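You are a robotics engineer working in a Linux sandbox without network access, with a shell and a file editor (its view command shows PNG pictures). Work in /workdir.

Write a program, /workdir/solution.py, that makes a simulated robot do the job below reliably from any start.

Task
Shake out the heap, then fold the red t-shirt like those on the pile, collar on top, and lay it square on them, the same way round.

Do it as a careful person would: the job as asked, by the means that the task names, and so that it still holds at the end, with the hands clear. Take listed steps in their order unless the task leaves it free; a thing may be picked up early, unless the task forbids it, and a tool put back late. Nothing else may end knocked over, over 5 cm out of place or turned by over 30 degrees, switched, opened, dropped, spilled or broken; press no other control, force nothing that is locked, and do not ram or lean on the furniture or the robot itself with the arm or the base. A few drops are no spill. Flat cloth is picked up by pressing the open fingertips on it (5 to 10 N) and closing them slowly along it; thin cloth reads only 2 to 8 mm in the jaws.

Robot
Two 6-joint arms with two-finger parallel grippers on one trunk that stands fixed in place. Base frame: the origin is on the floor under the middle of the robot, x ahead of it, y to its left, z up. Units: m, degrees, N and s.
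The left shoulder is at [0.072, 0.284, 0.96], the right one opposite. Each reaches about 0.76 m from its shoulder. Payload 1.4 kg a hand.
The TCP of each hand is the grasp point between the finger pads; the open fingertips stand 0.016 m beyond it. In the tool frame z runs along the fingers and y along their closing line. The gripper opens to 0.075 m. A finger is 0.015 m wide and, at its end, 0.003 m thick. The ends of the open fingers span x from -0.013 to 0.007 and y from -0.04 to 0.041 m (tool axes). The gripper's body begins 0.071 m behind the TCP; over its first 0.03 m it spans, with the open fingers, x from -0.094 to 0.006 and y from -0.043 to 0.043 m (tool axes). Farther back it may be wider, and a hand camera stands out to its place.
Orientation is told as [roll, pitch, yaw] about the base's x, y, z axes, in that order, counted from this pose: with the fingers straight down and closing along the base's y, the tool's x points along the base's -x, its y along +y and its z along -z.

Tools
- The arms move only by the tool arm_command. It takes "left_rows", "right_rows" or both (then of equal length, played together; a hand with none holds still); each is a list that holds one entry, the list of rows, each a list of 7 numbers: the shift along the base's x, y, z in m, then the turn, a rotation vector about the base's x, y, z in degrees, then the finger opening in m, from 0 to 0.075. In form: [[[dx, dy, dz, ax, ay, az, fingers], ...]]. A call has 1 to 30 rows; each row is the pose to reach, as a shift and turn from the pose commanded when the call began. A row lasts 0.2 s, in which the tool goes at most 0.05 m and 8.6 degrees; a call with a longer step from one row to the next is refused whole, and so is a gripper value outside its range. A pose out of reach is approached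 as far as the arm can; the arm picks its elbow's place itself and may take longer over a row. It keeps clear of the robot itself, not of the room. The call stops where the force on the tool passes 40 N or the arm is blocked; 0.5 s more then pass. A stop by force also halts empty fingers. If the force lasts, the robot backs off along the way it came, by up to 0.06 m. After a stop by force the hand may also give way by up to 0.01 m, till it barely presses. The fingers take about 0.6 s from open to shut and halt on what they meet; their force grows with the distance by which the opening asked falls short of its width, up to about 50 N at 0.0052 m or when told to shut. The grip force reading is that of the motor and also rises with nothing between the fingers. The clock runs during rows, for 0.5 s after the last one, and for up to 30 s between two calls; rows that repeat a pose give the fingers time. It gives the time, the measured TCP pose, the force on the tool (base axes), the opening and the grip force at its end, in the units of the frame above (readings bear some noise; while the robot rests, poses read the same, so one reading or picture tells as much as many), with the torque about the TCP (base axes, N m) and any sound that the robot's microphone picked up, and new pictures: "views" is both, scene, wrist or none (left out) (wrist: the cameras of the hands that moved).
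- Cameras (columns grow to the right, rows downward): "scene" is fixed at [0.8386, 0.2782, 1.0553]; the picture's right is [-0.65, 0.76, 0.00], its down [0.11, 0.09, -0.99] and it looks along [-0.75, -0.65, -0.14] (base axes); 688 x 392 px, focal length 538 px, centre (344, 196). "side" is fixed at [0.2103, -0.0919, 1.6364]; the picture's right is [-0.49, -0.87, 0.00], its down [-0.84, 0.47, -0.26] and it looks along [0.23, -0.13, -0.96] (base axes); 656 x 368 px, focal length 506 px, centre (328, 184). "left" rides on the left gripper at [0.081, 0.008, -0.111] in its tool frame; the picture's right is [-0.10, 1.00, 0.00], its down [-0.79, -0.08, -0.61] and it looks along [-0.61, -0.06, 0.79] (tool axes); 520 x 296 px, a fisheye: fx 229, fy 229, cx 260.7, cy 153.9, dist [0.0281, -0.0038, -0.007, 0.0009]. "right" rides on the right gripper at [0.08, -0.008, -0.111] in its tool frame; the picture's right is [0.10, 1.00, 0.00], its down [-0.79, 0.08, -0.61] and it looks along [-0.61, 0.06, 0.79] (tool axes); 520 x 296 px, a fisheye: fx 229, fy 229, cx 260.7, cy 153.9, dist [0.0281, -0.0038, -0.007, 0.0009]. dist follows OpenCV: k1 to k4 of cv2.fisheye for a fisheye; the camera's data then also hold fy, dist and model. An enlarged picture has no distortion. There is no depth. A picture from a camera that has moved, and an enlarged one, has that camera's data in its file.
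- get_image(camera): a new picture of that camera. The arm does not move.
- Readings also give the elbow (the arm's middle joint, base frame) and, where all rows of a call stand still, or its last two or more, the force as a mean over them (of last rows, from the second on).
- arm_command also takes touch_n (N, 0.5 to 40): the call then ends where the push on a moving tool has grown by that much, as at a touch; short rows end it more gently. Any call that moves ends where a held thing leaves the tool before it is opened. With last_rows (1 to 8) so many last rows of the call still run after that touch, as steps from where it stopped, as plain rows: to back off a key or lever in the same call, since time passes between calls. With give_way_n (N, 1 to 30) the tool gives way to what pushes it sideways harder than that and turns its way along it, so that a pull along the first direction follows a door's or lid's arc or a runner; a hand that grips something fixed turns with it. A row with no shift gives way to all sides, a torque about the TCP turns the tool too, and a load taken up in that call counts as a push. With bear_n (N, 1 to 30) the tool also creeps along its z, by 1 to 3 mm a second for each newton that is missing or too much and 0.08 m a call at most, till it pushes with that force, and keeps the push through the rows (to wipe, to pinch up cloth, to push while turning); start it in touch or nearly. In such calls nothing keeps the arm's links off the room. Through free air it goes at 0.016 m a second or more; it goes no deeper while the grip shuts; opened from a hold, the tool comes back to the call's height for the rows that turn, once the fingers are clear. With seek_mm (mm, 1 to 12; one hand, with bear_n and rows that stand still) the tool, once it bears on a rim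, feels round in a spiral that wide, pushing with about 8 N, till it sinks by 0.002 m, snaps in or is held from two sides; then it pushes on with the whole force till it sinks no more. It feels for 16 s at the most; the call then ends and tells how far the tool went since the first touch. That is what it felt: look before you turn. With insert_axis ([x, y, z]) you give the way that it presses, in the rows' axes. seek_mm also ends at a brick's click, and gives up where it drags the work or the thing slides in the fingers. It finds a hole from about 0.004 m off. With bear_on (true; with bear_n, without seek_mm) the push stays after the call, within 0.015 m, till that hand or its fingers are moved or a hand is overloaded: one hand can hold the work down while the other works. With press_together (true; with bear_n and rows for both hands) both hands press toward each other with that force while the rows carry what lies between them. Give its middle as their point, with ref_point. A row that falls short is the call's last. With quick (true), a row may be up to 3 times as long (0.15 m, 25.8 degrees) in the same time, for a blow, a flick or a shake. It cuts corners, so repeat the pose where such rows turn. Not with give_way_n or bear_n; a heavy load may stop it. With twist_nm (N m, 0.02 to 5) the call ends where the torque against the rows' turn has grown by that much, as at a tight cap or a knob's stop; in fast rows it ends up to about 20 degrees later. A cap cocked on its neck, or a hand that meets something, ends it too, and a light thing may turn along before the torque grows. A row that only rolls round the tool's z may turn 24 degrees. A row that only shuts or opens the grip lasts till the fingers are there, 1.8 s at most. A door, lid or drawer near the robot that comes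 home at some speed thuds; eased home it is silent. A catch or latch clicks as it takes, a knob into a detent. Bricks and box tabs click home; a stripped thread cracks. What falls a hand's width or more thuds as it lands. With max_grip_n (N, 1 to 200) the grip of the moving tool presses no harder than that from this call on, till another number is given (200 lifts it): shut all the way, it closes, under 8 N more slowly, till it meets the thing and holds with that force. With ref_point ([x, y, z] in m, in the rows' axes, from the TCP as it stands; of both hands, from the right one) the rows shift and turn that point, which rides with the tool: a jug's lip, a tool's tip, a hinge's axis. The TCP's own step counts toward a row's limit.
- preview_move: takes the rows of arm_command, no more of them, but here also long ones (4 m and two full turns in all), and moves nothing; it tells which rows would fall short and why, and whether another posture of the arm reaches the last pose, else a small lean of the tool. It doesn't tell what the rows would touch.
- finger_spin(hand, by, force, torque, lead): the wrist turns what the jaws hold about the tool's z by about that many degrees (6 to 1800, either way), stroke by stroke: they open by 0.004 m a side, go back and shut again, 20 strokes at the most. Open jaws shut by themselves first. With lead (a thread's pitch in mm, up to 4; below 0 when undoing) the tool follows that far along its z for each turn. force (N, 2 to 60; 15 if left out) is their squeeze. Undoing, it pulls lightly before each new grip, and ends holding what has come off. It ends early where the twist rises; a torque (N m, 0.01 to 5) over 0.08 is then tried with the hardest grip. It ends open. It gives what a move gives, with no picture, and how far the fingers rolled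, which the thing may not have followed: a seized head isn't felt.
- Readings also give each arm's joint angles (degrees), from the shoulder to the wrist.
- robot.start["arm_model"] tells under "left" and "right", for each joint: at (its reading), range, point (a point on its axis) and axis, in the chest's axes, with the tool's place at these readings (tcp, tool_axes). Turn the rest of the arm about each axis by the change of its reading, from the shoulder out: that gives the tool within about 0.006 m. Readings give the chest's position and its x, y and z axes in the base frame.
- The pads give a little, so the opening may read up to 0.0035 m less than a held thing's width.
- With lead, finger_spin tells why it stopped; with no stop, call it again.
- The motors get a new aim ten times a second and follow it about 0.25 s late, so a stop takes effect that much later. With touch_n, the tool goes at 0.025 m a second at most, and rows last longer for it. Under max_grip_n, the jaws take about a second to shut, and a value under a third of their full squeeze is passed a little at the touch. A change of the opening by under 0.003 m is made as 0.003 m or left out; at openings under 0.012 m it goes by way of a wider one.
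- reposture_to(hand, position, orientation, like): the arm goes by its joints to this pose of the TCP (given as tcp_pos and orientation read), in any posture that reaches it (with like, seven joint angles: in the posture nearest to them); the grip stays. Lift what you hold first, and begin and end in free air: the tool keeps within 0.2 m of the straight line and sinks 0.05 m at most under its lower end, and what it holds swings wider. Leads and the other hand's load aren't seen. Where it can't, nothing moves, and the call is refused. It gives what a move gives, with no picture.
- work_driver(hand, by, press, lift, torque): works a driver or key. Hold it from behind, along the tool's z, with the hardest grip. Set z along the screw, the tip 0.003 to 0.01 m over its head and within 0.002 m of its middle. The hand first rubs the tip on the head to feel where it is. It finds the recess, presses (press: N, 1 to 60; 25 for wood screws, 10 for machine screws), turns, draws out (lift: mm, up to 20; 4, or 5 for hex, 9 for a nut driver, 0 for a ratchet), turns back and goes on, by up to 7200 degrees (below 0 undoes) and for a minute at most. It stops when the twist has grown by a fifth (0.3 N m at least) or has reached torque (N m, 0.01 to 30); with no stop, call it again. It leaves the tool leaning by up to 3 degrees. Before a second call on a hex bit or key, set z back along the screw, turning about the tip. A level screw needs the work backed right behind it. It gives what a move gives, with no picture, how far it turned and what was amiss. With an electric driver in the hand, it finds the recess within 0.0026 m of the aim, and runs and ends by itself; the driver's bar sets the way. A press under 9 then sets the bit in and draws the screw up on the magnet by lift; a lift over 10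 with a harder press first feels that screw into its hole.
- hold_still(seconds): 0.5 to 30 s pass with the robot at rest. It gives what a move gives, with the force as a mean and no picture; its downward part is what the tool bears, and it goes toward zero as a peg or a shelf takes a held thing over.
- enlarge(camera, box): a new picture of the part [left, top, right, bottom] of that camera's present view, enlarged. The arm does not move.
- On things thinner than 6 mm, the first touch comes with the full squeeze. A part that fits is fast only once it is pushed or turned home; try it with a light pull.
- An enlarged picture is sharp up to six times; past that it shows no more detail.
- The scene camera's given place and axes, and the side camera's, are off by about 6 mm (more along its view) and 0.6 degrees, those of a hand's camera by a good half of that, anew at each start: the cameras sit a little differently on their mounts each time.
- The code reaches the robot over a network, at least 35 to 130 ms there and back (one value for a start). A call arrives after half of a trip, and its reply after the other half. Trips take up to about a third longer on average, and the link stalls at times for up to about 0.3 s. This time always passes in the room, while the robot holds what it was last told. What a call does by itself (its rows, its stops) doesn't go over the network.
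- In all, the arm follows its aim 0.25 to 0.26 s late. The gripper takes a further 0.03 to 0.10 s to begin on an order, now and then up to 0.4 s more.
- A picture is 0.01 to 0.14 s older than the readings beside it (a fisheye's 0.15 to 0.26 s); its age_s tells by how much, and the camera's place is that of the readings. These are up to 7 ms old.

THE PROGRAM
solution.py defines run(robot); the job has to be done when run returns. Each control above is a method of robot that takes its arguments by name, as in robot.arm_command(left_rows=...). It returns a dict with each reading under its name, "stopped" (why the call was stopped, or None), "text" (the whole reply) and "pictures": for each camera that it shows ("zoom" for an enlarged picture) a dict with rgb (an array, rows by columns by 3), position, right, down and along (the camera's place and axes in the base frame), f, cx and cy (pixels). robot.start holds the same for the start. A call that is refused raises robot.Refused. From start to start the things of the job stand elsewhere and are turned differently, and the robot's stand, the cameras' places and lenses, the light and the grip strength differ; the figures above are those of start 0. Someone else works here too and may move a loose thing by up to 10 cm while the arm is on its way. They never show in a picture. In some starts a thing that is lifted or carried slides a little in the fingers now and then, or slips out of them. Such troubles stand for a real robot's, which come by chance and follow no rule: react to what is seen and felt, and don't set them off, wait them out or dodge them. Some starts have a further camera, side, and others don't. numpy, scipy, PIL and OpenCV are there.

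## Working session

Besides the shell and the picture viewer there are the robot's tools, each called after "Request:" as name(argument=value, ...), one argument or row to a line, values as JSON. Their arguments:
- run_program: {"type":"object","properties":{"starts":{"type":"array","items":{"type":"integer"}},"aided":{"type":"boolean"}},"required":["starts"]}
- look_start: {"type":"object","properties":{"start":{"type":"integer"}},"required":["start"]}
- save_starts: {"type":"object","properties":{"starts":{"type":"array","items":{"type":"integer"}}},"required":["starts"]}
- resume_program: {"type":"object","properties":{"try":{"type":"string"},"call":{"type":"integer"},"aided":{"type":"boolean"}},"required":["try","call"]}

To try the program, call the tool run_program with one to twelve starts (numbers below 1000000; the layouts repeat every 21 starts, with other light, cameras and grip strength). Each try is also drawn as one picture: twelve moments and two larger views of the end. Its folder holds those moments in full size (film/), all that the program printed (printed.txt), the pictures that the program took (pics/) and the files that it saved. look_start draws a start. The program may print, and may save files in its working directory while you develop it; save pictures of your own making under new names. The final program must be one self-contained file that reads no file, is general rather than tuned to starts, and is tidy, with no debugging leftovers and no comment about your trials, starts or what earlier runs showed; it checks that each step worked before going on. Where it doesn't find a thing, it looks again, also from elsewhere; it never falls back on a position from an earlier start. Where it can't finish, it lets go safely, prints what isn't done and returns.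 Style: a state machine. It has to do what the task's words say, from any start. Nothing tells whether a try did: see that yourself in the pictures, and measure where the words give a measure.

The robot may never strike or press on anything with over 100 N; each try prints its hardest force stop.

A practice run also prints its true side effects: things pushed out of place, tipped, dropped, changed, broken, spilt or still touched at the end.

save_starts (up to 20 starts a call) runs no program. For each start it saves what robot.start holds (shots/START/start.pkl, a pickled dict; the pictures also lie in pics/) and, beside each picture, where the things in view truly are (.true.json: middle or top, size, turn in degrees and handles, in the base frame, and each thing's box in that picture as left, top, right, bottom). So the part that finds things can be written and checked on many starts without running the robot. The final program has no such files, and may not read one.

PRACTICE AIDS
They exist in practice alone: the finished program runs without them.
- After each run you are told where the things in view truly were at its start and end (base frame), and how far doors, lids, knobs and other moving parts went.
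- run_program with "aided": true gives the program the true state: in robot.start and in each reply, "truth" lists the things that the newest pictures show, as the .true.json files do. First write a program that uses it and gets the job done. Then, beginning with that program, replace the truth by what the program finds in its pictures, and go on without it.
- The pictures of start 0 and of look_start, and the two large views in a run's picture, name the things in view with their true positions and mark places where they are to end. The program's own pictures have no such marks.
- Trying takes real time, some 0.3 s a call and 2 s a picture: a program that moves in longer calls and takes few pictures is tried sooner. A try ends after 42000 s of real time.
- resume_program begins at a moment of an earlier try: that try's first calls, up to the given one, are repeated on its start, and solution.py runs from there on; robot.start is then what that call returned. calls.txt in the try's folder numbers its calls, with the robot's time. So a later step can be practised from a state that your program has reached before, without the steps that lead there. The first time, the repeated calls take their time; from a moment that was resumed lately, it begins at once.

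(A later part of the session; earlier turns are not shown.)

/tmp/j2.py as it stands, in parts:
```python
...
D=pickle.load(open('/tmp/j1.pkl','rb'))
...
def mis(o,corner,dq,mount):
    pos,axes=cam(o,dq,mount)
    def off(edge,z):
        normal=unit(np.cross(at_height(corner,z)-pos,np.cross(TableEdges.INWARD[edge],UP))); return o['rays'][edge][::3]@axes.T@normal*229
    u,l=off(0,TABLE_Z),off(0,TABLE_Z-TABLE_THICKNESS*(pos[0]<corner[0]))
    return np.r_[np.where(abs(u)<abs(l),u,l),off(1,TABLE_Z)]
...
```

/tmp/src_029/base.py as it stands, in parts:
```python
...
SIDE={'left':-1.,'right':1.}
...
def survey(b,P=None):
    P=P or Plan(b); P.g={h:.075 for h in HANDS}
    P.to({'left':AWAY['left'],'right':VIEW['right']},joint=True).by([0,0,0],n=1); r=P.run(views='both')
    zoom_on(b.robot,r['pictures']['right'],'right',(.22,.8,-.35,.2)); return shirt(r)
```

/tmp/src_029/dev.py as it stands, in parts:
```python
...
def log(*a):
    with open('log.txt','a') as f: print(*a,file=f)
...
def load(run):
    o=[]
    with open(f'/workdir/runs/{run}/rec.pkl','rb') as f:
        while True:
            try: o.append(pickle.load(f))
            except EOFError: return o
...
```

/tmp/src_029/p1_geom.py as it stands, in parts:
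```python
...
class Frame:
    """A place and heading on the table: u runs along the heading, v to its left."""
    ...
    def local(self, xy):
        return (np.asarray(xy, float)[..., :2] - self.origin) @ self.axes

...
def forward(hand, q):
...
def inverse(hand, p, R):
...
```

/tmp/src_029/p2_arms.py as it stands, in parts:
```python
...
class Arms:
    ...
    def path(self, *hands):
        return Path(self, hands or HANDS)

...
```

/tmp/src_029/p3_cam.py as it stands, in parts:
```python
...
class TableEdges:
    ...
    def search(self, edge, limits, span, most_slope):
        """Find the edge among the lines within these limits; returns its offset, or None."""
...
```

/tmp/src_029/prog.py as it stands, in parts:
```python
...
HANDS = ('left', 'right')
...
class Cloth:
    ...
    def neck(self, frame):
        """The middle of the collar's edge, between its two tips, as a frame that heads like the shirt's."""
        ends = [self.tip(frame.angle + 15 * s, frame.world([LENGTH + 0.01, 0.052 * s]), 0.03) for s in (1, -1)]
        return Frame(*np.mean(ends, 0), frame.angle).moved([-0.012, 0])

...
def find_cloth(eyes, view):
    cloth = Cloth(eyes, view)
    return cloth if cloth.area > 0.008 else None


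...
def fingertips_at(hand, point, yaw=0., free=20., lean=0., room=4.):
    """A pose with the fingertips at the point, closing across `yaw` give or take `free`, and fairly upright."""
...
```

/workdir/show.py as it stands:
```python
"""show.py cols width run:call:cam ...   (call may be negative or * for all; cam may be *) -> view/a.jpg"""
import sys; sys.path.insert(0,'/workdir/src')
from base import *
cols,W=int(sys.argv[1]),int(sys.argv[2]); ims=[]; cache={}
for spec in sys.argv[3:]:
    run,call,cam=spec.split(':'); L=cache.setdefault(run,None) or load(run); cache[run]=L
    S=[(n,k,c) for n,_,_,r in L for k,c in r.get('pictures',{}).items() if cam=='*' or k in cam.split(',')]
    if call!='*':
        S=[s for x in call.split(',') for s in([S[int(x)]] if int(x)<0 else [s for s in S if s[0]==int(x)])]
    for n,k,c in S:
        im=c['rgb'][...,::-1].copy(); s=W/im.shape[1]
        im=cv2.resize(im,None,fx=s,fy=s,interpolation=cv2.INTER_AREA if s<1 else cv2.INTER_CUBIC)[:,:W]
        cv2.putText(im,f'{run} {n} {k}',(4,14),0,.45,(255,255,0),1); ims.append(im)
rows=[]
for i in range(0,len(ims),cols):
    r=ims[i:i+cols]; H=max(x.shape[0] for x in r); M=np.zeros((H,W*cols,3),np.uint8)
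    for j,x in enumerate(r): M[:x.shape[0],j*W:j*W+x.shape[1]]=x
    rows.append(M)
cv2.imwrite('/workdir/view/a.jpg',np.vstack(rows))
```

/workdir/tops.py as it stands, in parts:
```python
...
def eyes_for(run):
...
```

```bash
cd /workdir; cat > /tmp/j4.py <<'E'
import sys; sys.path.insert(0,'/tmp')
from j2 import *
for R,h in(('029_start63','left'),('029_start77','left'),('028_start42','left'),('028_start49','left'),('029_start75','right'),('028_start54','right')):
    d=D[R]; obs=[o for o in d['obs'] if o['h']==h]; x=np.zeros(12)
    for scale in(30,10,3,1):
        def err(x):
            m=np.concatenate([mis(o,d['corner'],x[:6],x[6:]) for o in obs])
            return np.r_[.5*scale*np.sign(m)*np.sqrt(np.log1p((m/scale)**2)),x/([6]*6+[.4]*3+[3]*3)]
        x=least_squares(err,x,max_nfev=40).x
        if scale in(10,1):
            e=[(forward(h,inverse(h,*ps)+x[:6])[0]-ps[0])*1000 for ps in (fingertips_at(h,[.3,SIDE[h]*.3,.742]),fingertips_at(h,[.3,SIDE[h]*.15,.742]),fingertips_at(h,[.65,SIDE[h]*.2,.742]))]
            print(R[-2:],h[0],x.round(1),'tcp',*[v.round().astype(int) for v in e],' '.join('%.1f'%np.median(m) for m in(mis(o,d['corner'],x[:6],x[6:]) for o in obs) if len(m)>3),flush=True)
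E
python3 /tmp/j4.py | cut -c1-220; python3 show.py 3 520 029_start63:2,52,57,66:left 029_start77:9,33:left
```

```text
63 l [ -0.6   4.7  -3.4   6.3  -0.8  -2.7   1.   -1.6  -0.3 -13.8   6.5  -2.7] tcp [-17   2  -5] [-15  10  -8] [-27  10 -33] 0.0 -0.8 1.2 5.5 -1.3 -3.3 0.5 11.2 -6.3 5.1
63 l [-0.7  5.  -5.4  6.1  0.5 -2.3  0.1 -0.3  0.  -3.9 -0.8 -2.4] tcp [-2  6 -4] [ 0  7 -7] [-17  13 -27] -0.0 0.2 8.1 4.5 -0.1 -0.5 0.1 15.3 0.1 13.0
77 l [ -1.7   7.4  -0.9   3.9  -2.2  -2.9   0.   -4.2  -0.3 -11.9   7.8 -22.9] tcp [-37   2 -20] [-32  20 -25] [-41  19 -70] 0.0 1.1 0.1 6.0 -6.9 9.1 2.9 0.9 -0.5 -2.6
77 l [  0.2  -0.1  -1.5   5.5   1.2  -0.3   0.4  -0.5  -0.  -12.2  -0.2  -3.7] tcp [-11   3   8] [-9  8  8] [-15   4   4] 0.1 -0.0 1.4 31.3 -0.3 0.5 15.7 8.0 3.2 -0.5
42 l [ -1.8   4.6  -4.1   7.   -1.7  -3.    0.   -1.7  -0.3 -12.3   6.5  -2.5] tcp [-14   5  -3] [-11  12  -5] [-25  20 -30] -0.1 0.7 2.8 2.0 -0.5 -0.2 0.8 0.3
42 l [-2.2  5.4 -5.1  5.6 -1.4 -3.4 -0.1 -0.3 -0.1 -4.4  1.6 -4.4] tcp [-3  8 -7] [ 0 10 -9] [-16  24 -31] -0.1 0.5 5.2 1.3 -5.1 -0.3 0.2 -0.0
49 l [-0.8  1.9 -1.1  3.2 -0.7 -0.4  0.2 -1.6 -0.2 -3.8  6.2 -4.6] tcp [-12   2  -2] [-10   7  -3] [-14   9 -16] -0.0 0.3 2.0 1.3 -0.5 0.1 -0.1 -0.4 0.5
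49 l [ 0.2  1.4 -1.3  2.7  0.8  0.7 -0.1 -0.5 -0.2 -1.9  4.4 -5.1] tcp [-6  1 -1] [-5  4 -2] [-10   2 -10] 0.1 0.3 4.6 8.2 -0.5 -0.4 0.1 -0.3 0.4
75 r [-1.2  0.5 -0.   3.3  1.3 -2.4 -1.1 -0.2 -0.  -7.  -0.2 17.7] tcp [-16 -10   1] [ -9 -17   0] [-13 -20  -8] 0.9 0.5 -1.1 0.4 0.7 1.1 1.7 -1.3 0.4 -5.5 -0.1 0.3
75 r [-1.1  2.7 -2.9  4.4  1.4 -2.3 -0.7  0.3 -0.  -2.3  1.1  5.6] tcp [ -6 -10  -1] [ -1 -13  -3] [-12 -19 -15] 0.7 0.4 -0.3 -0.2 0.8 -1.2 1.6 -2.1 -0.3 -7.1 -0.1 0.5
54 r [ -1.2   3.   -3.4   4.6   2.2  -2.2   0.1  -0.2  -0.1 -10.3   2.2   3.6] tcp [ -4 -13  -1] [  2 -15  -3] [-11 -23 -16] 0.1 -1.0 1.1 0.9 -0.9 0.9 -0.6 1.5 -1.3
54 r [-0.9  3.8 -4.4  4.7  2.6 -1.9 -0.  -0.3 -0.  -5.3  1.1  0.3] tcp [  1 -13  -2] [  6 -12  -5] [-10 -20 -18] 0.2 -0.3 1.8 0.9 -0.2 2.0 -0.3 2.3 -1.1
```

View /workdir/view/a.jpg

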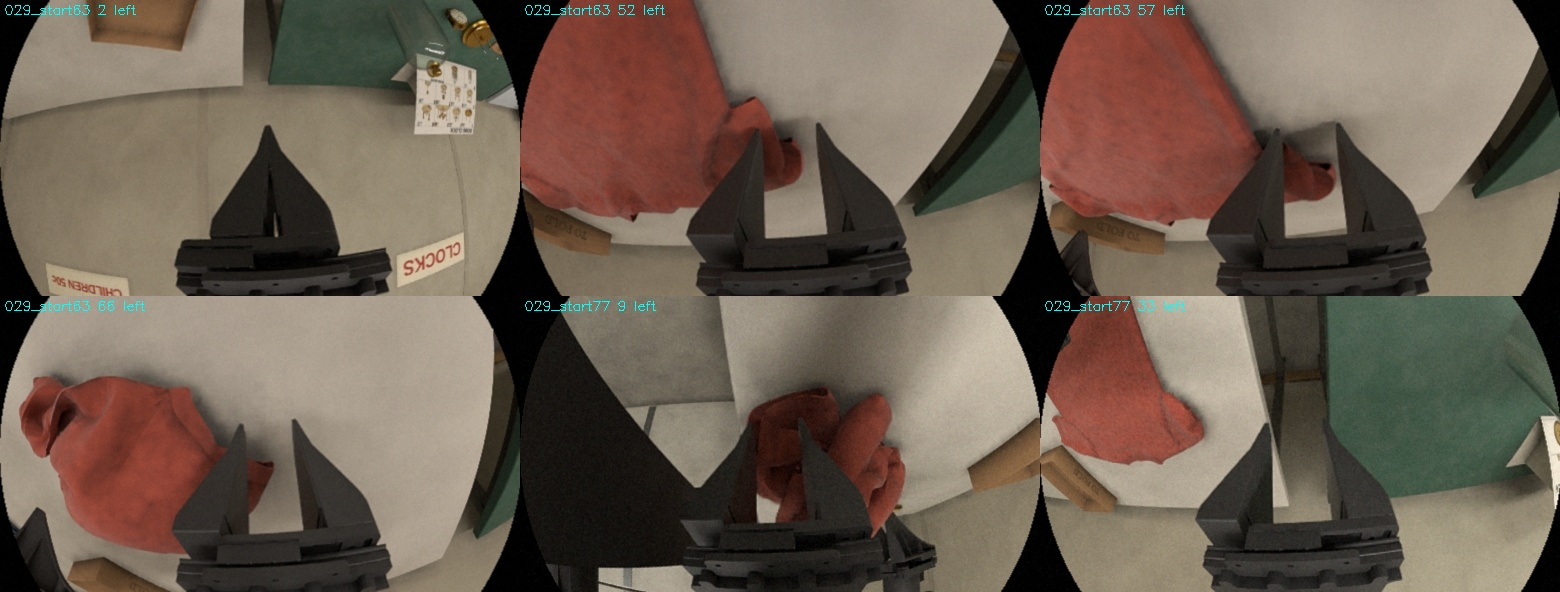

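```bash
cd /workdir; cat > /tmp/j5.py <<'E'
import sys; sys.path.insert(0,'/tmp')
from j2 import *
X=pickle.load(open('/tmp/j2.pkl','rb'))
for h in HANDS:
    A=np.array([x[:6] for (R,k),x in X.items() if k==h]); print(h,'mean',A.mean(0).round(1),'sd',A.std(0).round(1)); print(np.corrcoef(A.T).round(1))
    w,V=np.linalg.eigh(np.cov(A.T)); print(np.sqrt(w[::-1]).round(2)); print(V[:,::-1].T.round(2))
    W=np.array([D[R]['we'][h] for (R,k) in X if k==h]); print('we sd',W.std(0).round(1),'mean',W.mean(0).round(1)); print(np.corrcoef(W.T).round(1))
    print('mount',np.array([x[6:] for (R,k),x in X.items() if k==h]).mean(0).round(1))
E
python3 /tmp/j5.py; python3 - <<'E'
import sys; sys.path.insert(0,'/workdir/src')
from dev import *
for R in('029_start63','029_start77','028_start42'):
    r=load(R)[0][3]; print(R,r['chest position'],r['chest axes'],r['left_tcp_pos'],r['right_tcp_pos'])
print(r['arm_model']['left'])
E
```

```text
left mean [ 0.4  0.1 -0.4  0.4  0.2  0.1] sd [0.6 1.5 1.6 2.4 1.1 1.8]
[[ 1.  -0.5  0.5 -0.6  0.4  0.2]
 [-0.5  1.  -0.9  0.8  0.4 -0.2]
 [ 0.5 -0.9  1.  -0.9 -0.2  0.2]
 [-0.6  0.8 -0.9  1.   0.2 -0.3]
 [ 0.4  0.4 -0.2  0.2  1.  -0.1]
 [ 0.2 -0.2  0.2 -0.3 -0.1  1. ]]
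[3.34 1.72 1.16 0.7  0.54 0.23]
[[-0.11  0.42 -0.48  0.73  0.09 -0.2 ]
 [ 0.01  0.12 -0.15  0.1  -0.01  0.98]
 [-0.33 -0.2  -0.08  0.12 -0.91 -0.01]
 [ 0.2  -0.77  0.15  0.56  0.16  0.06]
 [ 0.56 -0.23 -0.73 -0.27 -0.13 -0.07]
 [ 0.72  0.35  0.43  0.22 -0.35 -0.01]]
we sd [2.1 0.7 1.7] mean [-0.  -0.5  0.2]
[[ 1.  -0.3  0.2]
 [-0.3  1.  -0.1]
 [ 0.2 -0.1  1. ]]
mount [-0.2 -0.1 -0.1 -1.1  2.  -2.2]
right mean [-0.1  0.7 -0.1 -0.   0.3 -0.5] sd [0.7 0.9 1.4 1.9 1.2 2.5]
[[ 1.  -0.7  0.4 -0.7  0.3 -0.1]
 [-0.7  1.  -0.8  0.9  0.2 -0. ]
 [ 0.4 -0.8  1.  -0.8 -0.3  0.1]
 [-0.7  0.9 -0.8  1.   0.2  0.1]
 [ 0.3  0.2 -0.3  0.2  1.  -0.2]
 [-0.1 -0.   0.1  0.1 -0.2  1. ]]
[2.57 2.52 1.19 0.72 0.34 0.16]
[[-0.12  0.29 -0.45  0.58  0.17 -0.57]
 [ 0.14 -0.2   0.23 -0.49  0.03 -0.8 ]
 [ 0.32 -0.03 -0.06 -0.1   0.93  0.14]
 [-0.48  0.09  0.77  0.31  0.26 -0.06]
 [ 0.01 -0.92 -0.05  0.39  0.01 -0.02]
 [ 0.8   0.15  0.38  0.4  -0.2  -0.04]]
we sd [2.2 1.2 2.4] mean [ 0.4  0.3 -0.3]
[[ 1.   0.3  0.1]
 [ 0.3  1.  -0.3]
 [ 0.1 -0.3  1. ]]
mount [-0.3 -0.2  0.  -0.8 -1.2 -0.6]
029_start63 [-0.0, 0.0, 0.9599] [[1.0, -0.0002, 0.0], [0.0002, 1.0, 0.0], [0.0, 0.0, 1.0]] [0.273, -0.0021, 0.9883] [0.3114, -0.3461, 0.9846]
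029_start77 [-0.0001, -0.0001, 0.96] [[1.0, 0.0, 0.0], [0.0, 1.0, 0.0], [0.0, 0.0, 1.0]] [0.2777, -0.0425, 0.9861] [0.2542, -0.2994, 0.9844]
028_start42 [0.0, -0.0001, 0.96] [[1.0, -0.0002, 0.0], [0.0002, 1.0, 0.0], [0.0, 0.0, 1.0]] [0.3083, 0.2982, 1.0192] [0.2767, -0.3182, 1.0176]
{'at': [0.23, 4.06, 0.0, 91.28, 83.66, 89.7, -0.23], 'range': [[-148.0, 173.0], [-88.0, 118.0], [0.0, 0.0], [2.0, 175.0], [-88.0, 88.0], [2.0, 178.0], [-118.0, 118.0]], 'point': [[0.06, 0.3, -0.0409], [0.08, 0.2999, 0.0], [0.08, 0.2999, 0.0], [0.0987, 0.2998, 0.2633], [0.3482, 0.2988, 0.3003], [0.389, 0.2987, 0.227], [0.3501, 0.2986, 0.191]], 'axis': [[0.0, 0.0, -1.0], [0.0041, 1.0, 0.0], [0.0, 0.0, 0.0], [0.0041, 1.0, 0.0], [0.0041, 1.0, 0.0], [0.9998, -0.0041, 0.0174], [-0.0174, 0.0054, 0.9998]], 'slides': [False, False, False, False, False, False, False], 'tcp': [0.3084, 0.2983, 0.0592], 'tool_axes': [[-0.9998, 0.0081, -0.0174], [0.0082, 1.0, -0.0052], [0.0174, -0.0054, -0.9998]]}
```

```bash
cd /workdir; cat > /tmp/j6.py <<'E'
import sys; sys.path.insert(0,'/tmp')
from j2 import *
X=pickle.load(open('/tmp/j2.pkl','rb'))
M=np.array([[-.2,.62,-.65,1.05,.05,0],[.33,.1,0,0,1,0],[0,0,0,0,0,1]])
A=np.array([x[:6] for x in X.values()]); th=np.linalg.lstsq(M.T,A.T,rcond=None)[0].T; print('modes sd',th.std(0),'rest sd',(A-th@M).std(0),'mean',(A-th@M).mean(0))
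B=np.vstack([M*np.array([2.3,1.2,2.3])[:,None],np.eye(6)*.4])
o1=[];o2=[]
for R,d in D.items():
    obs=[o for o in d['obs'] if o['n']<=1]; x=np.r_[d['est']*1000,np.zeros(18+6*len(obs))]
    for scale in(10,3,.7):
        def err(x):
            m=np.concatenate([mis(o,x[:2]/1000,x[2:20].reshape(2,9)[HANDS.index(o['h'])]@B,own*[.5,.5,.5,2.5,2.5,2.5]) for o,own in zip(obs,x[20:].reshape(-1,6))])
            return np.r_[.8*np.sign(m)*np.sqrt(np.log1p((m/scale)**2)),x[2:]]
        x=least_squares(err,x,max_nfev=20).x
    s=''
    for i,h in enumerate(HANDS):
        dq=x[2:20].reshape(2,9)[i]@B; ps=fingertips_at(h,[.65,SIDE[h]*.2,.742]); q=inverse(h,*ps)
        e=[(forward(h,q+v)[0]-ps[0])*1000 for v in(dq,X[R,h][:6])]; s+=f' | {h[0]} {e[0].round().astype(int)} {e[1].round().astype(int)}'; o2.append(np.r_[e[0],e[1]]*([1,SIDE[h],1]*2))
    o1.append(np.r_[d['est']-d['corner'],x[:2]/1000-d['corner']]*1000); print(R[-2:],o1[-1].round().astype(int),s,flush=True)
o1=np.array(o1); o2=np.array(o2); print('corner old/new mean',o1.mean(0).round(1),'sd',o1.std(0).round(1)); print('far tcp: sd of full fit',o2[:,3:].std(0),'after prediction',(o2[:,3:]-o2[:,:3]).std(0),(o2[:,3:]-o2[:,:3]).mean(0))
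E
timeout 570 python3 /tmp/j6.py
```

```text
modes sd [2.054 1.104 2.163] rest sd [0.465 0.605 0.549 0.414 0.139 0.   ] mean [ 0.128  0.153 -0.084 -0.115 -0.058  0.   ]
42 [ 2 -7 -3  0]  | l [-10  11 -11] [-12  20  -8] | r [-3 -4 -3] [ -4  -7 -12]
43 [ 1 -2  0  0]  | l [-2  1 -2] [-2  1 -6] | r [-5 -3 -6] [ -6  -4 -12]
44 [ 1 -5 -1 -2]  | l [-5  1 -6] [-5  2 -6] | r [-10 -12 -12] [ -8 -16 -11]
45 [-1  9  3  5]  | l [11 -7 14] [10 -7 13] | r [4 0 7] [4 5 4]
46 [-10   4  -2   5]  | l [ 0 -2  0] [ 0 -4 -6] | r [-6 -4 -7] [-5 -6 -7]
47 [-4 -1 -2 -2]  | l [ 6 -6  8] [ 6 -9  7] | r [-2 -2 -3] [-1  1 -2]
49 [ 0 -8 -1 -4]  | l [-8  6 -8] [-10   1  -9] | r [-4 -4 -4] [-5 -5 -9]
50 [ 0 -1 -1  1]  | l [-6  4 -6] [-7 -3 -1] | r [ 9  7 12] [ 7 11 -1]
52 [ 1 -2  5 -2]  | l [ 2 -2  3] [  1 -10   9] | r [4 1 4] [2 3 1]
54 [-2  0 -4 -3]  | l [ 3 -9  5] [ 6 -7  8] | r [-13 -13 -18] [-11 -22 -18]
55 [-4  1 -2  0]  | l [ 5 -4  6] [ 4 -6  5] | r [-1  3  1] [-1  4 -6]
60 [-11   1  -7   6]  | l [ 3 -3  3] [ 3 -6  5] | r [ 8  6 11] [8 4 4]
63 [-4  0 -8  7]  | l [-16  16 -18] [-17  12 -26] | r [-3 -1 -3] [ -3  -3 -10]
64 [-1 -4 -1 -2]  | l [-2  3 -2] [-2 -2  5] | r [-4  0 -5] [ -5   0 -10]
66 [-1  4  2  2]  | l [ 8 -8 10] [  9 -13  23] | r [6 1 8] [ 4  2 -2]
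67 [-7  6 -2  5]  | l [ 0 -2  0] [-1 -8 -3] | r [-6 -5 -7] [ -7  -6 -13]
70 [-4 -4 -4 -3]  | l [-2  3 -2] [ -1 -11  10] | r [-5 -5 -4] [-4 -7 -7]
71 [ 1 -3  2  0]  | l [-5  5 -6] [-6 -1 -9] | r [ 9  5 12] [7 1 6]
73 [-5  2  1 -1]  | l [4 1 6] [  3 -10   3] | r [3 3 4] [2 3 1]
75 [ 2  2  1 -1]  | l [ 5 -8  7] [  5 -10  11] | r [-14 -17 -17] [-12 -20 -15]
76 [ 2  0  3 -2]  | l [ 3 -6  5] [ 4 -8  4] | r [-1  0 -1] [-2  3 -7]
77 [ -5 -15  -4  -4]  | l [-14  16 -16] [-14   8  -7] | r [-1 -1  1] [-2 -4 -9]
79 [-4  0 -2 -2]  | l [ 7 -9  9] [  6 -12   8] | r [-2 -3 -3] [ -3  -4 -12]
81 [-2 -5  1  0]  | l [ 2 -2  2] [ 3 -7 11] | r [ 9  4 11] [ 5 10  3]
corner old/new mean [-2.2 -1.2 -1.   0.1] sd [3.5 4.8 3.  3.2]
far tcp: sd of full fit [6.428 8.546 9.22 ] after prediction [1.288 4.528 5.749] [-0.443 -1.549 -1.689]
```

```bash
cd /workdir
for s in 63 64 66 67 70 71 73 75 76 77 79 81; do echo "--- $s"; grep -E "^    flaw|>> |face_up" runs/029_start$s/log.txt | sed -E 's/ \. .*//; s/^ +//; s/Frame//' | cut -c1-130 | tr '\n' ';' | sed 's/;flaw/\n  flaw/g'; echo; done
```

```text
--- 63
>> shake_by_ends;>> shake_by_ends;>> shake_by_ends
  flaw ([ 0.414 -0.004 -3.428]) half 0.161 neck [0.257 0.   ] sleeves [np.float64(0.23), np.float64(0.241)] it lies in creases;>> shake_by_hem
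  flaw ([ 0.345 -0.004 -0.294]) half 0.158 neck [ 0.371 -0.023] sleeves [np.float64(0.203), np.float64(0.221)] it lies in creases;>> shake_by_hem
  flaw ([ 0.341 -0.005 -0.215]) half 0.157 neck [ 0.396 -0.003] sleeves [np.float64(0.2), np.float64(0.188)] None;face_up False true True;>> cross_sleeves .
  flaw ([ 0.367  0.016 -5.649]) half 0.159 neck [ 0.386 -0.007] sleeves [np.float64(0.208), np.float64(0.197)] a shoulder is turned ;>> shake_by_ends;>> shake_by_ends;
--- 64
>> shake_by_ends
  flaw ([ 0.428 -0.007  0.496]) half 0.158 neck [ 0.248 -0.002] sleeves [np.float64(0.243), np.float64(0.215)] it lies in creases;>> shake_by_hem
  flaw ([ 0.295 -0.008  1.8  ]) half 0.156 neck [0.417 0.006] sleeves [np.float64(0.206), np.float64(0.243)] None;face_up False true False;
--- 66
>> shake_by_ends
  flaw ([ 0.406  0.005 -3.707]) half 0.156 neck [0.285 0.047] sleeves [np.float64(0.24), np.float64(0.171)] it lies in creases;>> shake_by_hem
  flaw ([0.293 0.001 0.662]) half 0.156 neck [0.406 0.02 ] sleeves [np.float64(0.198), np.float64(0.227)] it lies askew;>> shake_by_hem
  flaw ([0.289 0.    1.854]) half 0.154 neck [0.408 0.007] sleeves [np.float64(0.195), np.float64(0.182)] None;face_up False true False;
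--- 67
>> shake_by_ends
  flaw ([0.424 0.007 5.202]) half 0.160 neck [0.259 0.   ] sleeves [np.float64(0.233), np.float64(0.233)] it lies in creases;>> shake_by_hem
  flaw ([ 0.373 -0.002  0.205]) half 0.158 neck [ 0.419 -0.003] sleeves [np.float64(0.212), np.float64(0.236)] None;face_up True true True;>> cross_sleeves .;>> shake_by_ends
  flaw ([ 0.404 -0.01   0.268]) half 0.160 neck [0.275 0.004] sleeves [np.float64(0.218), np.float64(0.224)] it lies in creases;>> shake_by_hem
  flaw ([ 0.38   0.004 -2.694]) half 0.158 neck [0.399 0.007] sleeves [np.float64(0.205), np.float64(0.187)] None;face_up False true False;
--- 70
>> shake_by_ends
  flaw ([0.41  0.002 5.593]) half 0.160 neck [0.267 0.013] sleeves [np.float64(0.206), np.float64(0.238)] it lies in creases;>> shake_by_hem
  flaw ([ 0.288 -0.003 -0.708]) half 0.158 neck [0.419 0.001] sleeves [np.float64(0.211), np.float64(0.239)] None;face_up True true True;>> cross_sleeves .;>> shake_by_ends
  flaw ([ 0.39  -0.021  0.391]) half 0.160 neck [0.289 0.013] sleeves [np.float64(0.241), np.float64(0.207)] it lies in creases;>> shake_by_hem
  flaw ([ 0.294  0.005 -0.062]) half 0.157 neck [0.417 0.006] sleeves [np.float64(0.199), np.float64(0.241)] None;face_up False true False;
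--- 71
>> shake_by_ends
  flaw ([ 0.402 -0.002 -0.084]) half 0.151 neck [0.268 0.012] sleeves [np.float64(0.237), np.float64(0.153)] it lies in creases;>> shake_by_hem
  flaw ([0.279 0.004 1.007]) half 0.155 neck [0.404 0.018] sleeves [np.float64(0.216), np.float64(0.225)] it lies askew;>> shake_by_hem
  flaw ([0.288 0.    1.992]) half 0.153 neck [0.405 0.013] sleeves [np.float64(0.204), np.float64(0.187)] None;face_up False true False;
--- 73
>> shake_by_ends
  flaw ([ 0.435 -0.009 -5.022]) half 0.155 neck [ 0.239 -0.   ] sleeves [np.float64(0.236), np.float64(0.188)] it lies in creases;>> shake_by_hem
  flaw ([ 0.38  -0.    -0.471]) half 0.155 neck [0.409 0.008] sleeves [np.float64(0.195), np.float64(0.237)] None;face_up False true False;
--- 75
>> shake_by_ends
  flaw ([ 0.407  0.001 -3.242]) half 0.161 neck [0.292 0.03 ] sleeves [np.float64(0.236), np.float64(0.182)] it lies in creases;>> shake_by_hem
  flaw ([ 0.288 -0.006  1.174]) half 0.158 neck [0.42  0.023] sleeves [np.float64(0.202), np.float64(0.233)] it lies askew;>> shake_by_hem
  flaw ([ 0.282 -0.005  0.355]) half 0.158 neck [0.427 0.023] sleeves [np.float64(0.202), np.float64(0.197)] it lies askew;>> shake_by_ends
  flaw ([ 0.315 -0.04   3.646]) half 0.163 neck [0.421 0.009] sleeves [np.float64(0.25), np.float64(0.227)] None;face_up False true False;
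--- 76
>> shake_by_ends
  flaw ([ 0.429  0.005 -3.029]) half 0.157 neck [ 0.251 -0.009] sleeves [np.float64(0.222), np.float64(0.229)] it lies in creases;>> shake_by_hem
  flaw ([ 0.294 -0.003  1.932]) half 0.156 neck [0.409 0.004] sleeves [np.float64(0.219), np.float64(0.186)] None;face_up True true True;>> cross_sleeves .;>> shake_by_ends;>> shake_by_ends
  flaw ([ 0.542 -0.106 29.348]) half 0.155 neck [0.252 0.135] sleeves [np.float64(0.23), np.float64(-0.047)] it lies in creases;>> shake_by_hem
  flaw ([0.298 0.004 2.098]) half 0.151 neck [0.404 0.009] sleeves [np.float64(0.188), np.float64(0.202)] it lies in creases;>> shake_by_hem
  flaw ([ 0.288  0.004 -2.086]) half 0.152 neck [0.408 0.015] sleeves [np.float64(0.189), np.float64(0.185)] None;face_up False true False;
--- 77
>> shake_by_ends
  flaw ([ 0.422 -0.02  -2.724]) half 0.157 neck [0.246 0.014] sleeves [np.float64(0.247), np.float64(0.198)] it lies in creases;>> shake_by_hem
  flaw ([ 0.279 -0.012 -1.547]) half 0.154 neck [0.41  0.002] sleeves [np.float64(0.201), np.float64(0.241)] None;face_up False true False;
--- 79
>> shake_by_ends
  flaw ([ 0.411  0.019 -7.33 ]) half 0.160 neck [ 0.26  -0.009] sleeves [np.float64(0.227), np.float64(0.235)] it lies in creases;>> shake_by_hem
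  flaw ([ 0.284 -0.005  2.389]) half 0.157 neck [ 0.415 -0.003] sleeves [np.float64(0.203), np.float64(0.231)] None;face_up True true True;>> cross_sleeves .;>> shake_by_ends
  flaw ([ 0.376 -0.005 -5.521]) half 0.158 neck [0.301 0.009] sleeves [np.float64(0.227), np.float64(0.198)] it lies in creases;>> shake_by_hem
  flaw ([ 0.283 -0.016 -1.962]) half 0.158 neck [ 0.421 -0.001] sleeves [np.float64(0.204), np.float64(0.182)] None;face_up False true False;
--- 81
>> shake_by_ends
  flaw ([ 0.465  0.002 -2.322]) half 0.154 neck [ 0.254 -0.01 ] sleeves [np.float64(0.211), np.float64(0.225)] it lies in creases;>> shake_by_hem
  flaw ([0.425 0.005 1.143]) half 0.153 neck [ 0.395 -0.003] sleeves [np.float64(0.183), np.float64(0.21)] None;face_up True true True;>> cross_sleeves .;>> shake_by_ends;>> shake_by_ends;>> shake_by_ends;>> shake_by_ends;>> shake_by_ends;
```

```bash
cd /workdir; python3 seq.py 029 64,66,67,70,71,73,75,79 8
```

```text
(no output)
```

View /workdir/view/a.jpg

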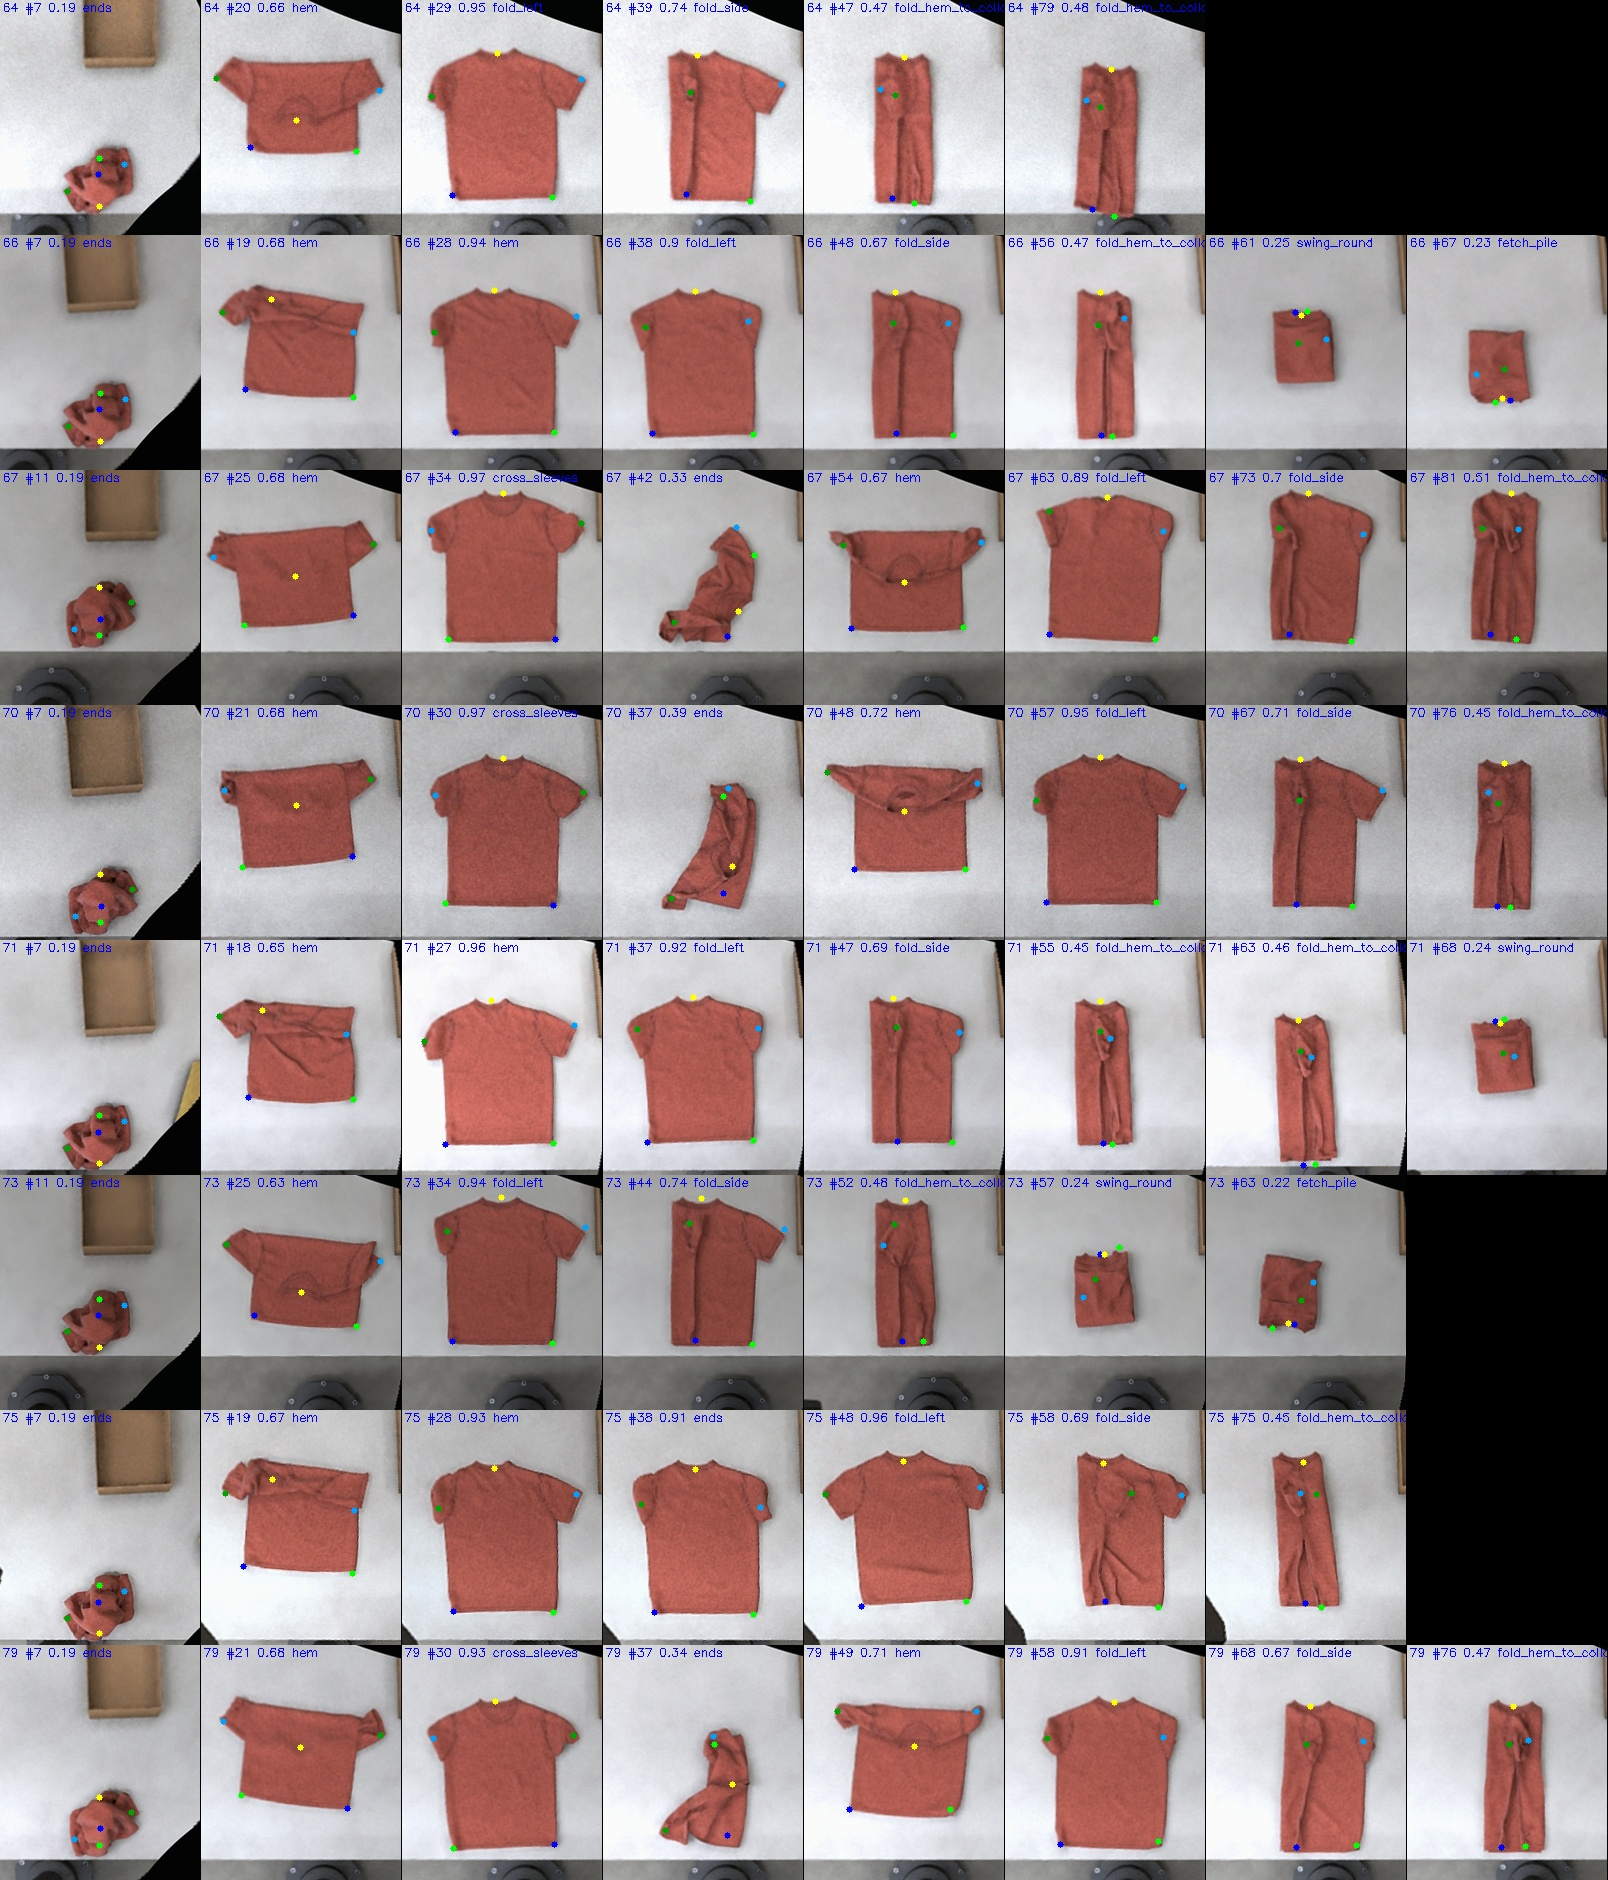

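```bash
cd /workdir; cat > /tmp/s1.py <<'E'
import sys; sys.path.insert(0,'/workdir')
from tops import *
for s in (66,67,71,73,79,76,64,70,75,77):
    R=f'029_start{s}'; txt=open(f'/workdir/runs/{R}/log.txt').read().split('\n'); E,L,k=eyes_for(R); n=0; o=''
    for l in txt:
        if l.startswith('#'): n=int(l[1:].split()[0])
        if l.startswith(('  > fold_side','  > fold_hem')):
            f=Frame(*map(float,re.search(r'Frame\(\[(.*?)\]',l)[1].split())); c=find_cloth(E,E.survey(L[n][3],'right')); t=next(t for t in L[n][3]['truth'] if t['name'].startswith('red'))
            o+=' %s/%s'%((f.local(c.neck(f).origin)*1000).round().astype(int),(f.local(t['neck'])*1000).round().astype(int))
    print(s,o[:150])
from fake import *
E
python3 /tmp/s1.py 2>&1 | head -12; cat /tmp/k1.py; sed -n 1,60p fake.py; cat coll.py
```

```text
66  [408   6]/[418   5] [408  10]/[419   8] [411  -1]/[420  -4]
67  [399   8]/[412  -2] [410   7]/[425   2] [418   0]/[428  -5]
71  [405   8]/[418   6] [406   9]/[420   8] [402  -1]/[414  -2] [407  -1]/[406   2]
73  [410  -1]/[426  -5] [412  14]/[428   9] [408  -1]/[423  -6]
79  [421 -10]/[422  -5] [421   4]/[423   7] [419   0]/[421   4]
76  [409   3]/[416  -2] [408   4]/[415  -1] [411  -1]/[416  -7] [411  -1]/[417  -6] [411  -1]/[417  -6] [411   0]/[417  -4] [411  -1]/[417  -6] [394  -1]
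64  [418  -4]/[422  -2] [416  12]/[421  14] [415   0]/[420   2] [416   0]/[420   2] [416   0]/[420   4] [416  -1]/[419   2] [416   0]/[420   3] [418  -5]
70  [417   7]/[424   8] [415   9]/[423   9] [413   0]/[419   1] [412   0]/[419   0] [412   0]/[419   0] [414  -1]/[419   0] [413  -1]/[419   1] [411   0]
75  [422  -4]/[408 -10] [421  13]/[409  14] [424   3]/[410  -8] [429   0]/[415 -10] [430  -1]/[416   3] [428  -1]/[415   2] [429  -1]/[415   3] [429  -1]
77  [410   7]/[422  21] [414   5]/[425  17] [414   7]/[425  19] [414   8]/[425  20] [414   0]/[423  12]
import sys; sys.path.insert(0,'/workdir/src'); sys.path.insert(0,'/workdir')
from fake import *
f=Fake('016_start13:0'); A=Arms(f)
class C:
    offset=lambda *a:np.zeros(2)
    sleeve_hold=lambda s,F,side:np.array([min(.32,.69-F.origin[0]),s.v]); v=.21
    hem_corner=lambda *a:np.array([0,.16])
    inside=lambda s,t,i:np.array(t)
    tip=lambda s,d,near:np.array(near)
C=C(); J=Job(f); J.arms=A
only=sys.argv[1:]
def test(name,fn,pt=MIDDLE):
    if only and not any(o in name for o in only): return
    A.path().to({'left':ASIDE['left'],'right':viewpoint(pt)},by_joints=True,opening=0.).run()
    f.bad=[]; f.close=[]; f.n=0; t=f.r['t']
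    try: fn(); A.path().to({'left':ASIDE['left'],'right':viewpoint(pt)},by_joints=True,opening=0.).run(); e=''
    except Exception as x: e=repr(x)
    print(name,'t %.0f'%(f.r['t']-t),e,'bad',len(f.bad),[(b[:3],b[3].round(2),None if b[4] is None else b[4].round()) for b in f.bad[:2]],f.close)
if __name__=='__main__':
  for e in(.2,.25,.3,.35,.4):
    J.eyes.corner=np.array([e,.35]); hx=J.hem_x; print('hem_x',hx)
    S=J.shirt=Frame(hx,0,0); T=lambda *p:[np.array(q) for q in p]
    def span(v):
        def st(s,most): s.half_span=min(v,most)
        Spread.stretch=st
    span(.148)
    test(' fling',lambda:J.shake_by_hem(C,T((hx+.01,.15),(hx+.01,-.15))))
    test(' cross',lambda:J.cross_sleeves(C))
    test(' draw',lambda:J.take_hem(C,T((.385,.15),(.385,-.15))).draw_to(hx))
    span(.22); test(' swap',lambda:J.shake_by_ends(C,[J.crossed_sleeves]))
    test(' heap',lambda:J.shake_by_ends(C,[T((e+.06,-.19),(e+.135,-.35))]))
    test(' sleeves',lambda:J.shake_by_ends(C,[T((min(hx+.33,.66),.22),(min(hx+.33,.66),-.22))]))
    span(.27); test(' diag',lambda:J.shake_by_ends(C,[T((hx+.3,.22),(hx+.03,-.15))]))
    for C.v in(.17,.215):
      for h in HANDS: test(' fold '+h,lambda:fold_side(A,C,Frame(hx,-.01,3),h))
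    test(' half',lambda:fold_hem_to_collar(A,C,S,.085))
    test(' swing',lambda:swing_round(A,Box(.54,-.02,-4,[.102,.087]),max(.29,hx-.045)))
    P=Box(max(.42,hx+.055),-.24,2,[.102,.087])
    test(' lay',lambda:lay_on_pile(A,Box(max(.29,hx-.045)+.2,-.02,-177,[.107,.087]),TABLE_Z,P))
    test(' relay',lambda:lay_on_pile(A,P,PILE_TOP,P))
"""Kinematic stand-in to catch crashes and unreachable rows: python3 fake.py RUN:CALL ..."""
import sys,os,pickle,runpy,re,json,glob; sys.path.insert(0,'/workdir/src')
from dev import *
import prog; from prog import *
sys.path.insert(0,'/workdir'); from coll import arm_gap,body_gap
class Fake:
    class Refused(Exception): pass
    def __init__(s,spec):
        T={}; run,c=spec.split(':'); L=load(run); L=L[:int(c)+1] if int(c)>=0 else L; s.start={}; pics={}
        for _,_,_,r in L:
            s.start.update(r); pics.update(r.get('pictures',{}))
            for t in r.get('truth',[]): T[t['name']]=t
        pics.setdefault('zoom',pics['scene']); s.start['pictures']=pics
        s.start['truth']=list(T.values()); s.start['stopped']=None; s.start['text']=''; s.r=dict(s.start); s.t0=s.r['t']; s.p={h:read_pose(s.r,h) for h in HANDS}; s.bad=[]; s.close=[]; s.n=0
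    def arm_command(s,**kw):
        r=s.r=dict(s.r); s.n+=1; seq={h:[s.p[h]]*31 for h in HANDS}
        for h in HANDS:
            if h+'_rows' not in kw: continue
            rows=np.array(kw[h+'_rows'][0]); k=3 if kw.get('quick') else 1; prev=np.zeros(7)
            for i,w in enumerate(rows):
                assert np.linalg.norm(w[:3]-prev[:3])<=.05*k and np.linalg.norm(to_rotvec(from_rotvec(w[3:6])@from_rotvec(prev[3:6]).T))<=8.6*k,('step',h); prev=w
                p,R=s.p[h][0]+w[:3],from_rotvec(w[3:6])@s.p[h][1]
                seq[h][i]=(p,R)
                if slack(h,p,R)<0: s.bad.append((s.n,h,i,p,inverse(h,p,R)))
            s.p[h]=p,R; r[h+'_tcp_pos']=list(p); r[h+'_orientation']=list(Rotation.from_matrix(R@DOWN).as_euler('xyz',degrees=True)); r[h+'_gripper_width']=max(w[6],.003)
        ok=[i for i in range(len(rows)) if all(inverse(h,*seq[h][i]) is not None for h in HANDS)]
        if ok:
            g=min((arm_gap({h:seq[h][i] for h in HANDS}),i) for i in ok); b=min((body_gap(h,*seq[h][i]),i,h) for i in ok for h in HANDS)
            if g[0]<.035 or b[0]<.015: s.close.append(f'call {s.n} arm {g[0]:.3f}@{g[1]} body {b[0]:.3f}@{b[1]}{b[2][0]}')
        r['t']=r['t']+.2*len(rows)+.6; return r
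    def __getattr__(s,n): return lambda **kw:s.r
if __name__=='__main__':
  for spec in sys.argv[1:]:
    n=re.search(r'(\d+)(:-?\d+)?$',spec).group(1); d=f'/tmp/fake_start{n}'; os.makedirs(d,exist_ok=True); os.chdir(d); os.system('rm -f *'); f=Fake(spec)
    if os.path.exists('/tmp/patch.py'): exec(open('/tmp/patch.py').read())
    try: runpy.run_path('/workdir/solution.py')['run'](f)
    except Exception as e:
        import traceback; print(n,[l.strip()[:130] for l in traceback.format_exc().splitlines() if "File" in l or "Error" in l or 'Trouble' in l][-5:])
    print(spec,'t %.0f'%(f.r['t']-f.t0),len(f.bad),f.bad[:3],f.close)
import sys,re; sys.path.insert(0,'/workdir/src')
from dev import *
from prog import *
def skeleton(h,p,R):
    q=inverse(h,p,R); s=-SIDE[h]; M=rz(s*q[0]); a=BASE[h]+M@[.02,0,0]; M=M@ry(q[1]); b=a+M@[0,0,UPPER_ARM]; M=M@ry(q[2]-90); b2=b+M@[.05,0,FOREARM_RISE]; c=b+M@[FOREARM,0,FOREARM_RISE]
    d=p-R@WRIST_TO_TCP; T=lambda *v:p+R@np.array(v,float)
    return [(a,b),(b2,c),(c,d),(d,T(-.044,0,-.08)),(T(-.044,-.02,-.07),T(-.044,.02,-.07)),(T(0,0,-.11),T(.081,0,-.111)),(T(-.03,0,-.06),T(0,0,.01))]
def dist(A,B):
    t=np.linspace(0,1,9)[:,None]; a=np.array([p+t*(q-p) for p,q in A]); b=np.array([p+t*(q-p) for p,q in B])
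    return np.linalg.norm(a[:,None,:,None]-b[None,:,None,:],axis=-1).min((2,3))
if 0:
    S=pickle.load(open('runs/014_start13/samples.pkl','rb')); X=[];Y=[]
    for G,t in S:
        if 'body' in t:
            for h in HANDS:
                for l in t.split('\n'):
                    if l.startswith(h) and 'body' in l and len(sys.argv)>1: print(h,G[h][0],inverse(h,*G[h][:2]).round(),l[22:34])
            continue
        if 'row 1' in t: continue
        X.append(dist(*[skeleton(h,*G[h][:2]) for h in HANDS])); Y.append('other arm' in t)
    X=np.array(X);Y=np.array(Y); print(len(Y),Y.sum())
    gap=lambda r:(X-r[:,None]-r[None,:]).min((1,2))
    f=lambda r:np.logaddexp(0,np.where(Y,1,-1)*gap(r)/.004).sum()+(((r-.055)/.02)**2).sum()
    r=minimize(f,np.full(7,.055),method='Powell').x; g=gap(r); print(r,((g<0)!=Y).sum(),'max gap of hits',np.sort(g[Y])[-6:],'min gap of free',np.sort(g[~Y])[:6])
RAD=np.array([0.06,0.047,0.061,0.025,0.008,0.012,0.014])
def arm_gap(G): return (dist(*[skeleton(h,*G[h][:2]) for h in HANDS])-RAD[:,None]-RAD[None,:]).min()
def body_gap(h,p,R):
    B=np.array([[a+s*(b-a) for s in np.linspace(0,1,7)] for a,b in skeleton(h,p,R)[1:]])
    d=np.stack([np.maximum(B[...,0]-.165,0),np.maximum(np.maximum(B[...,2]-.851,.826-B[...,2]),0)],-1); return (np.linalg.norm(d,axis=-1)-np.array([.047,.038,.025,.007,.018,.014])[:,None]).min()
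```

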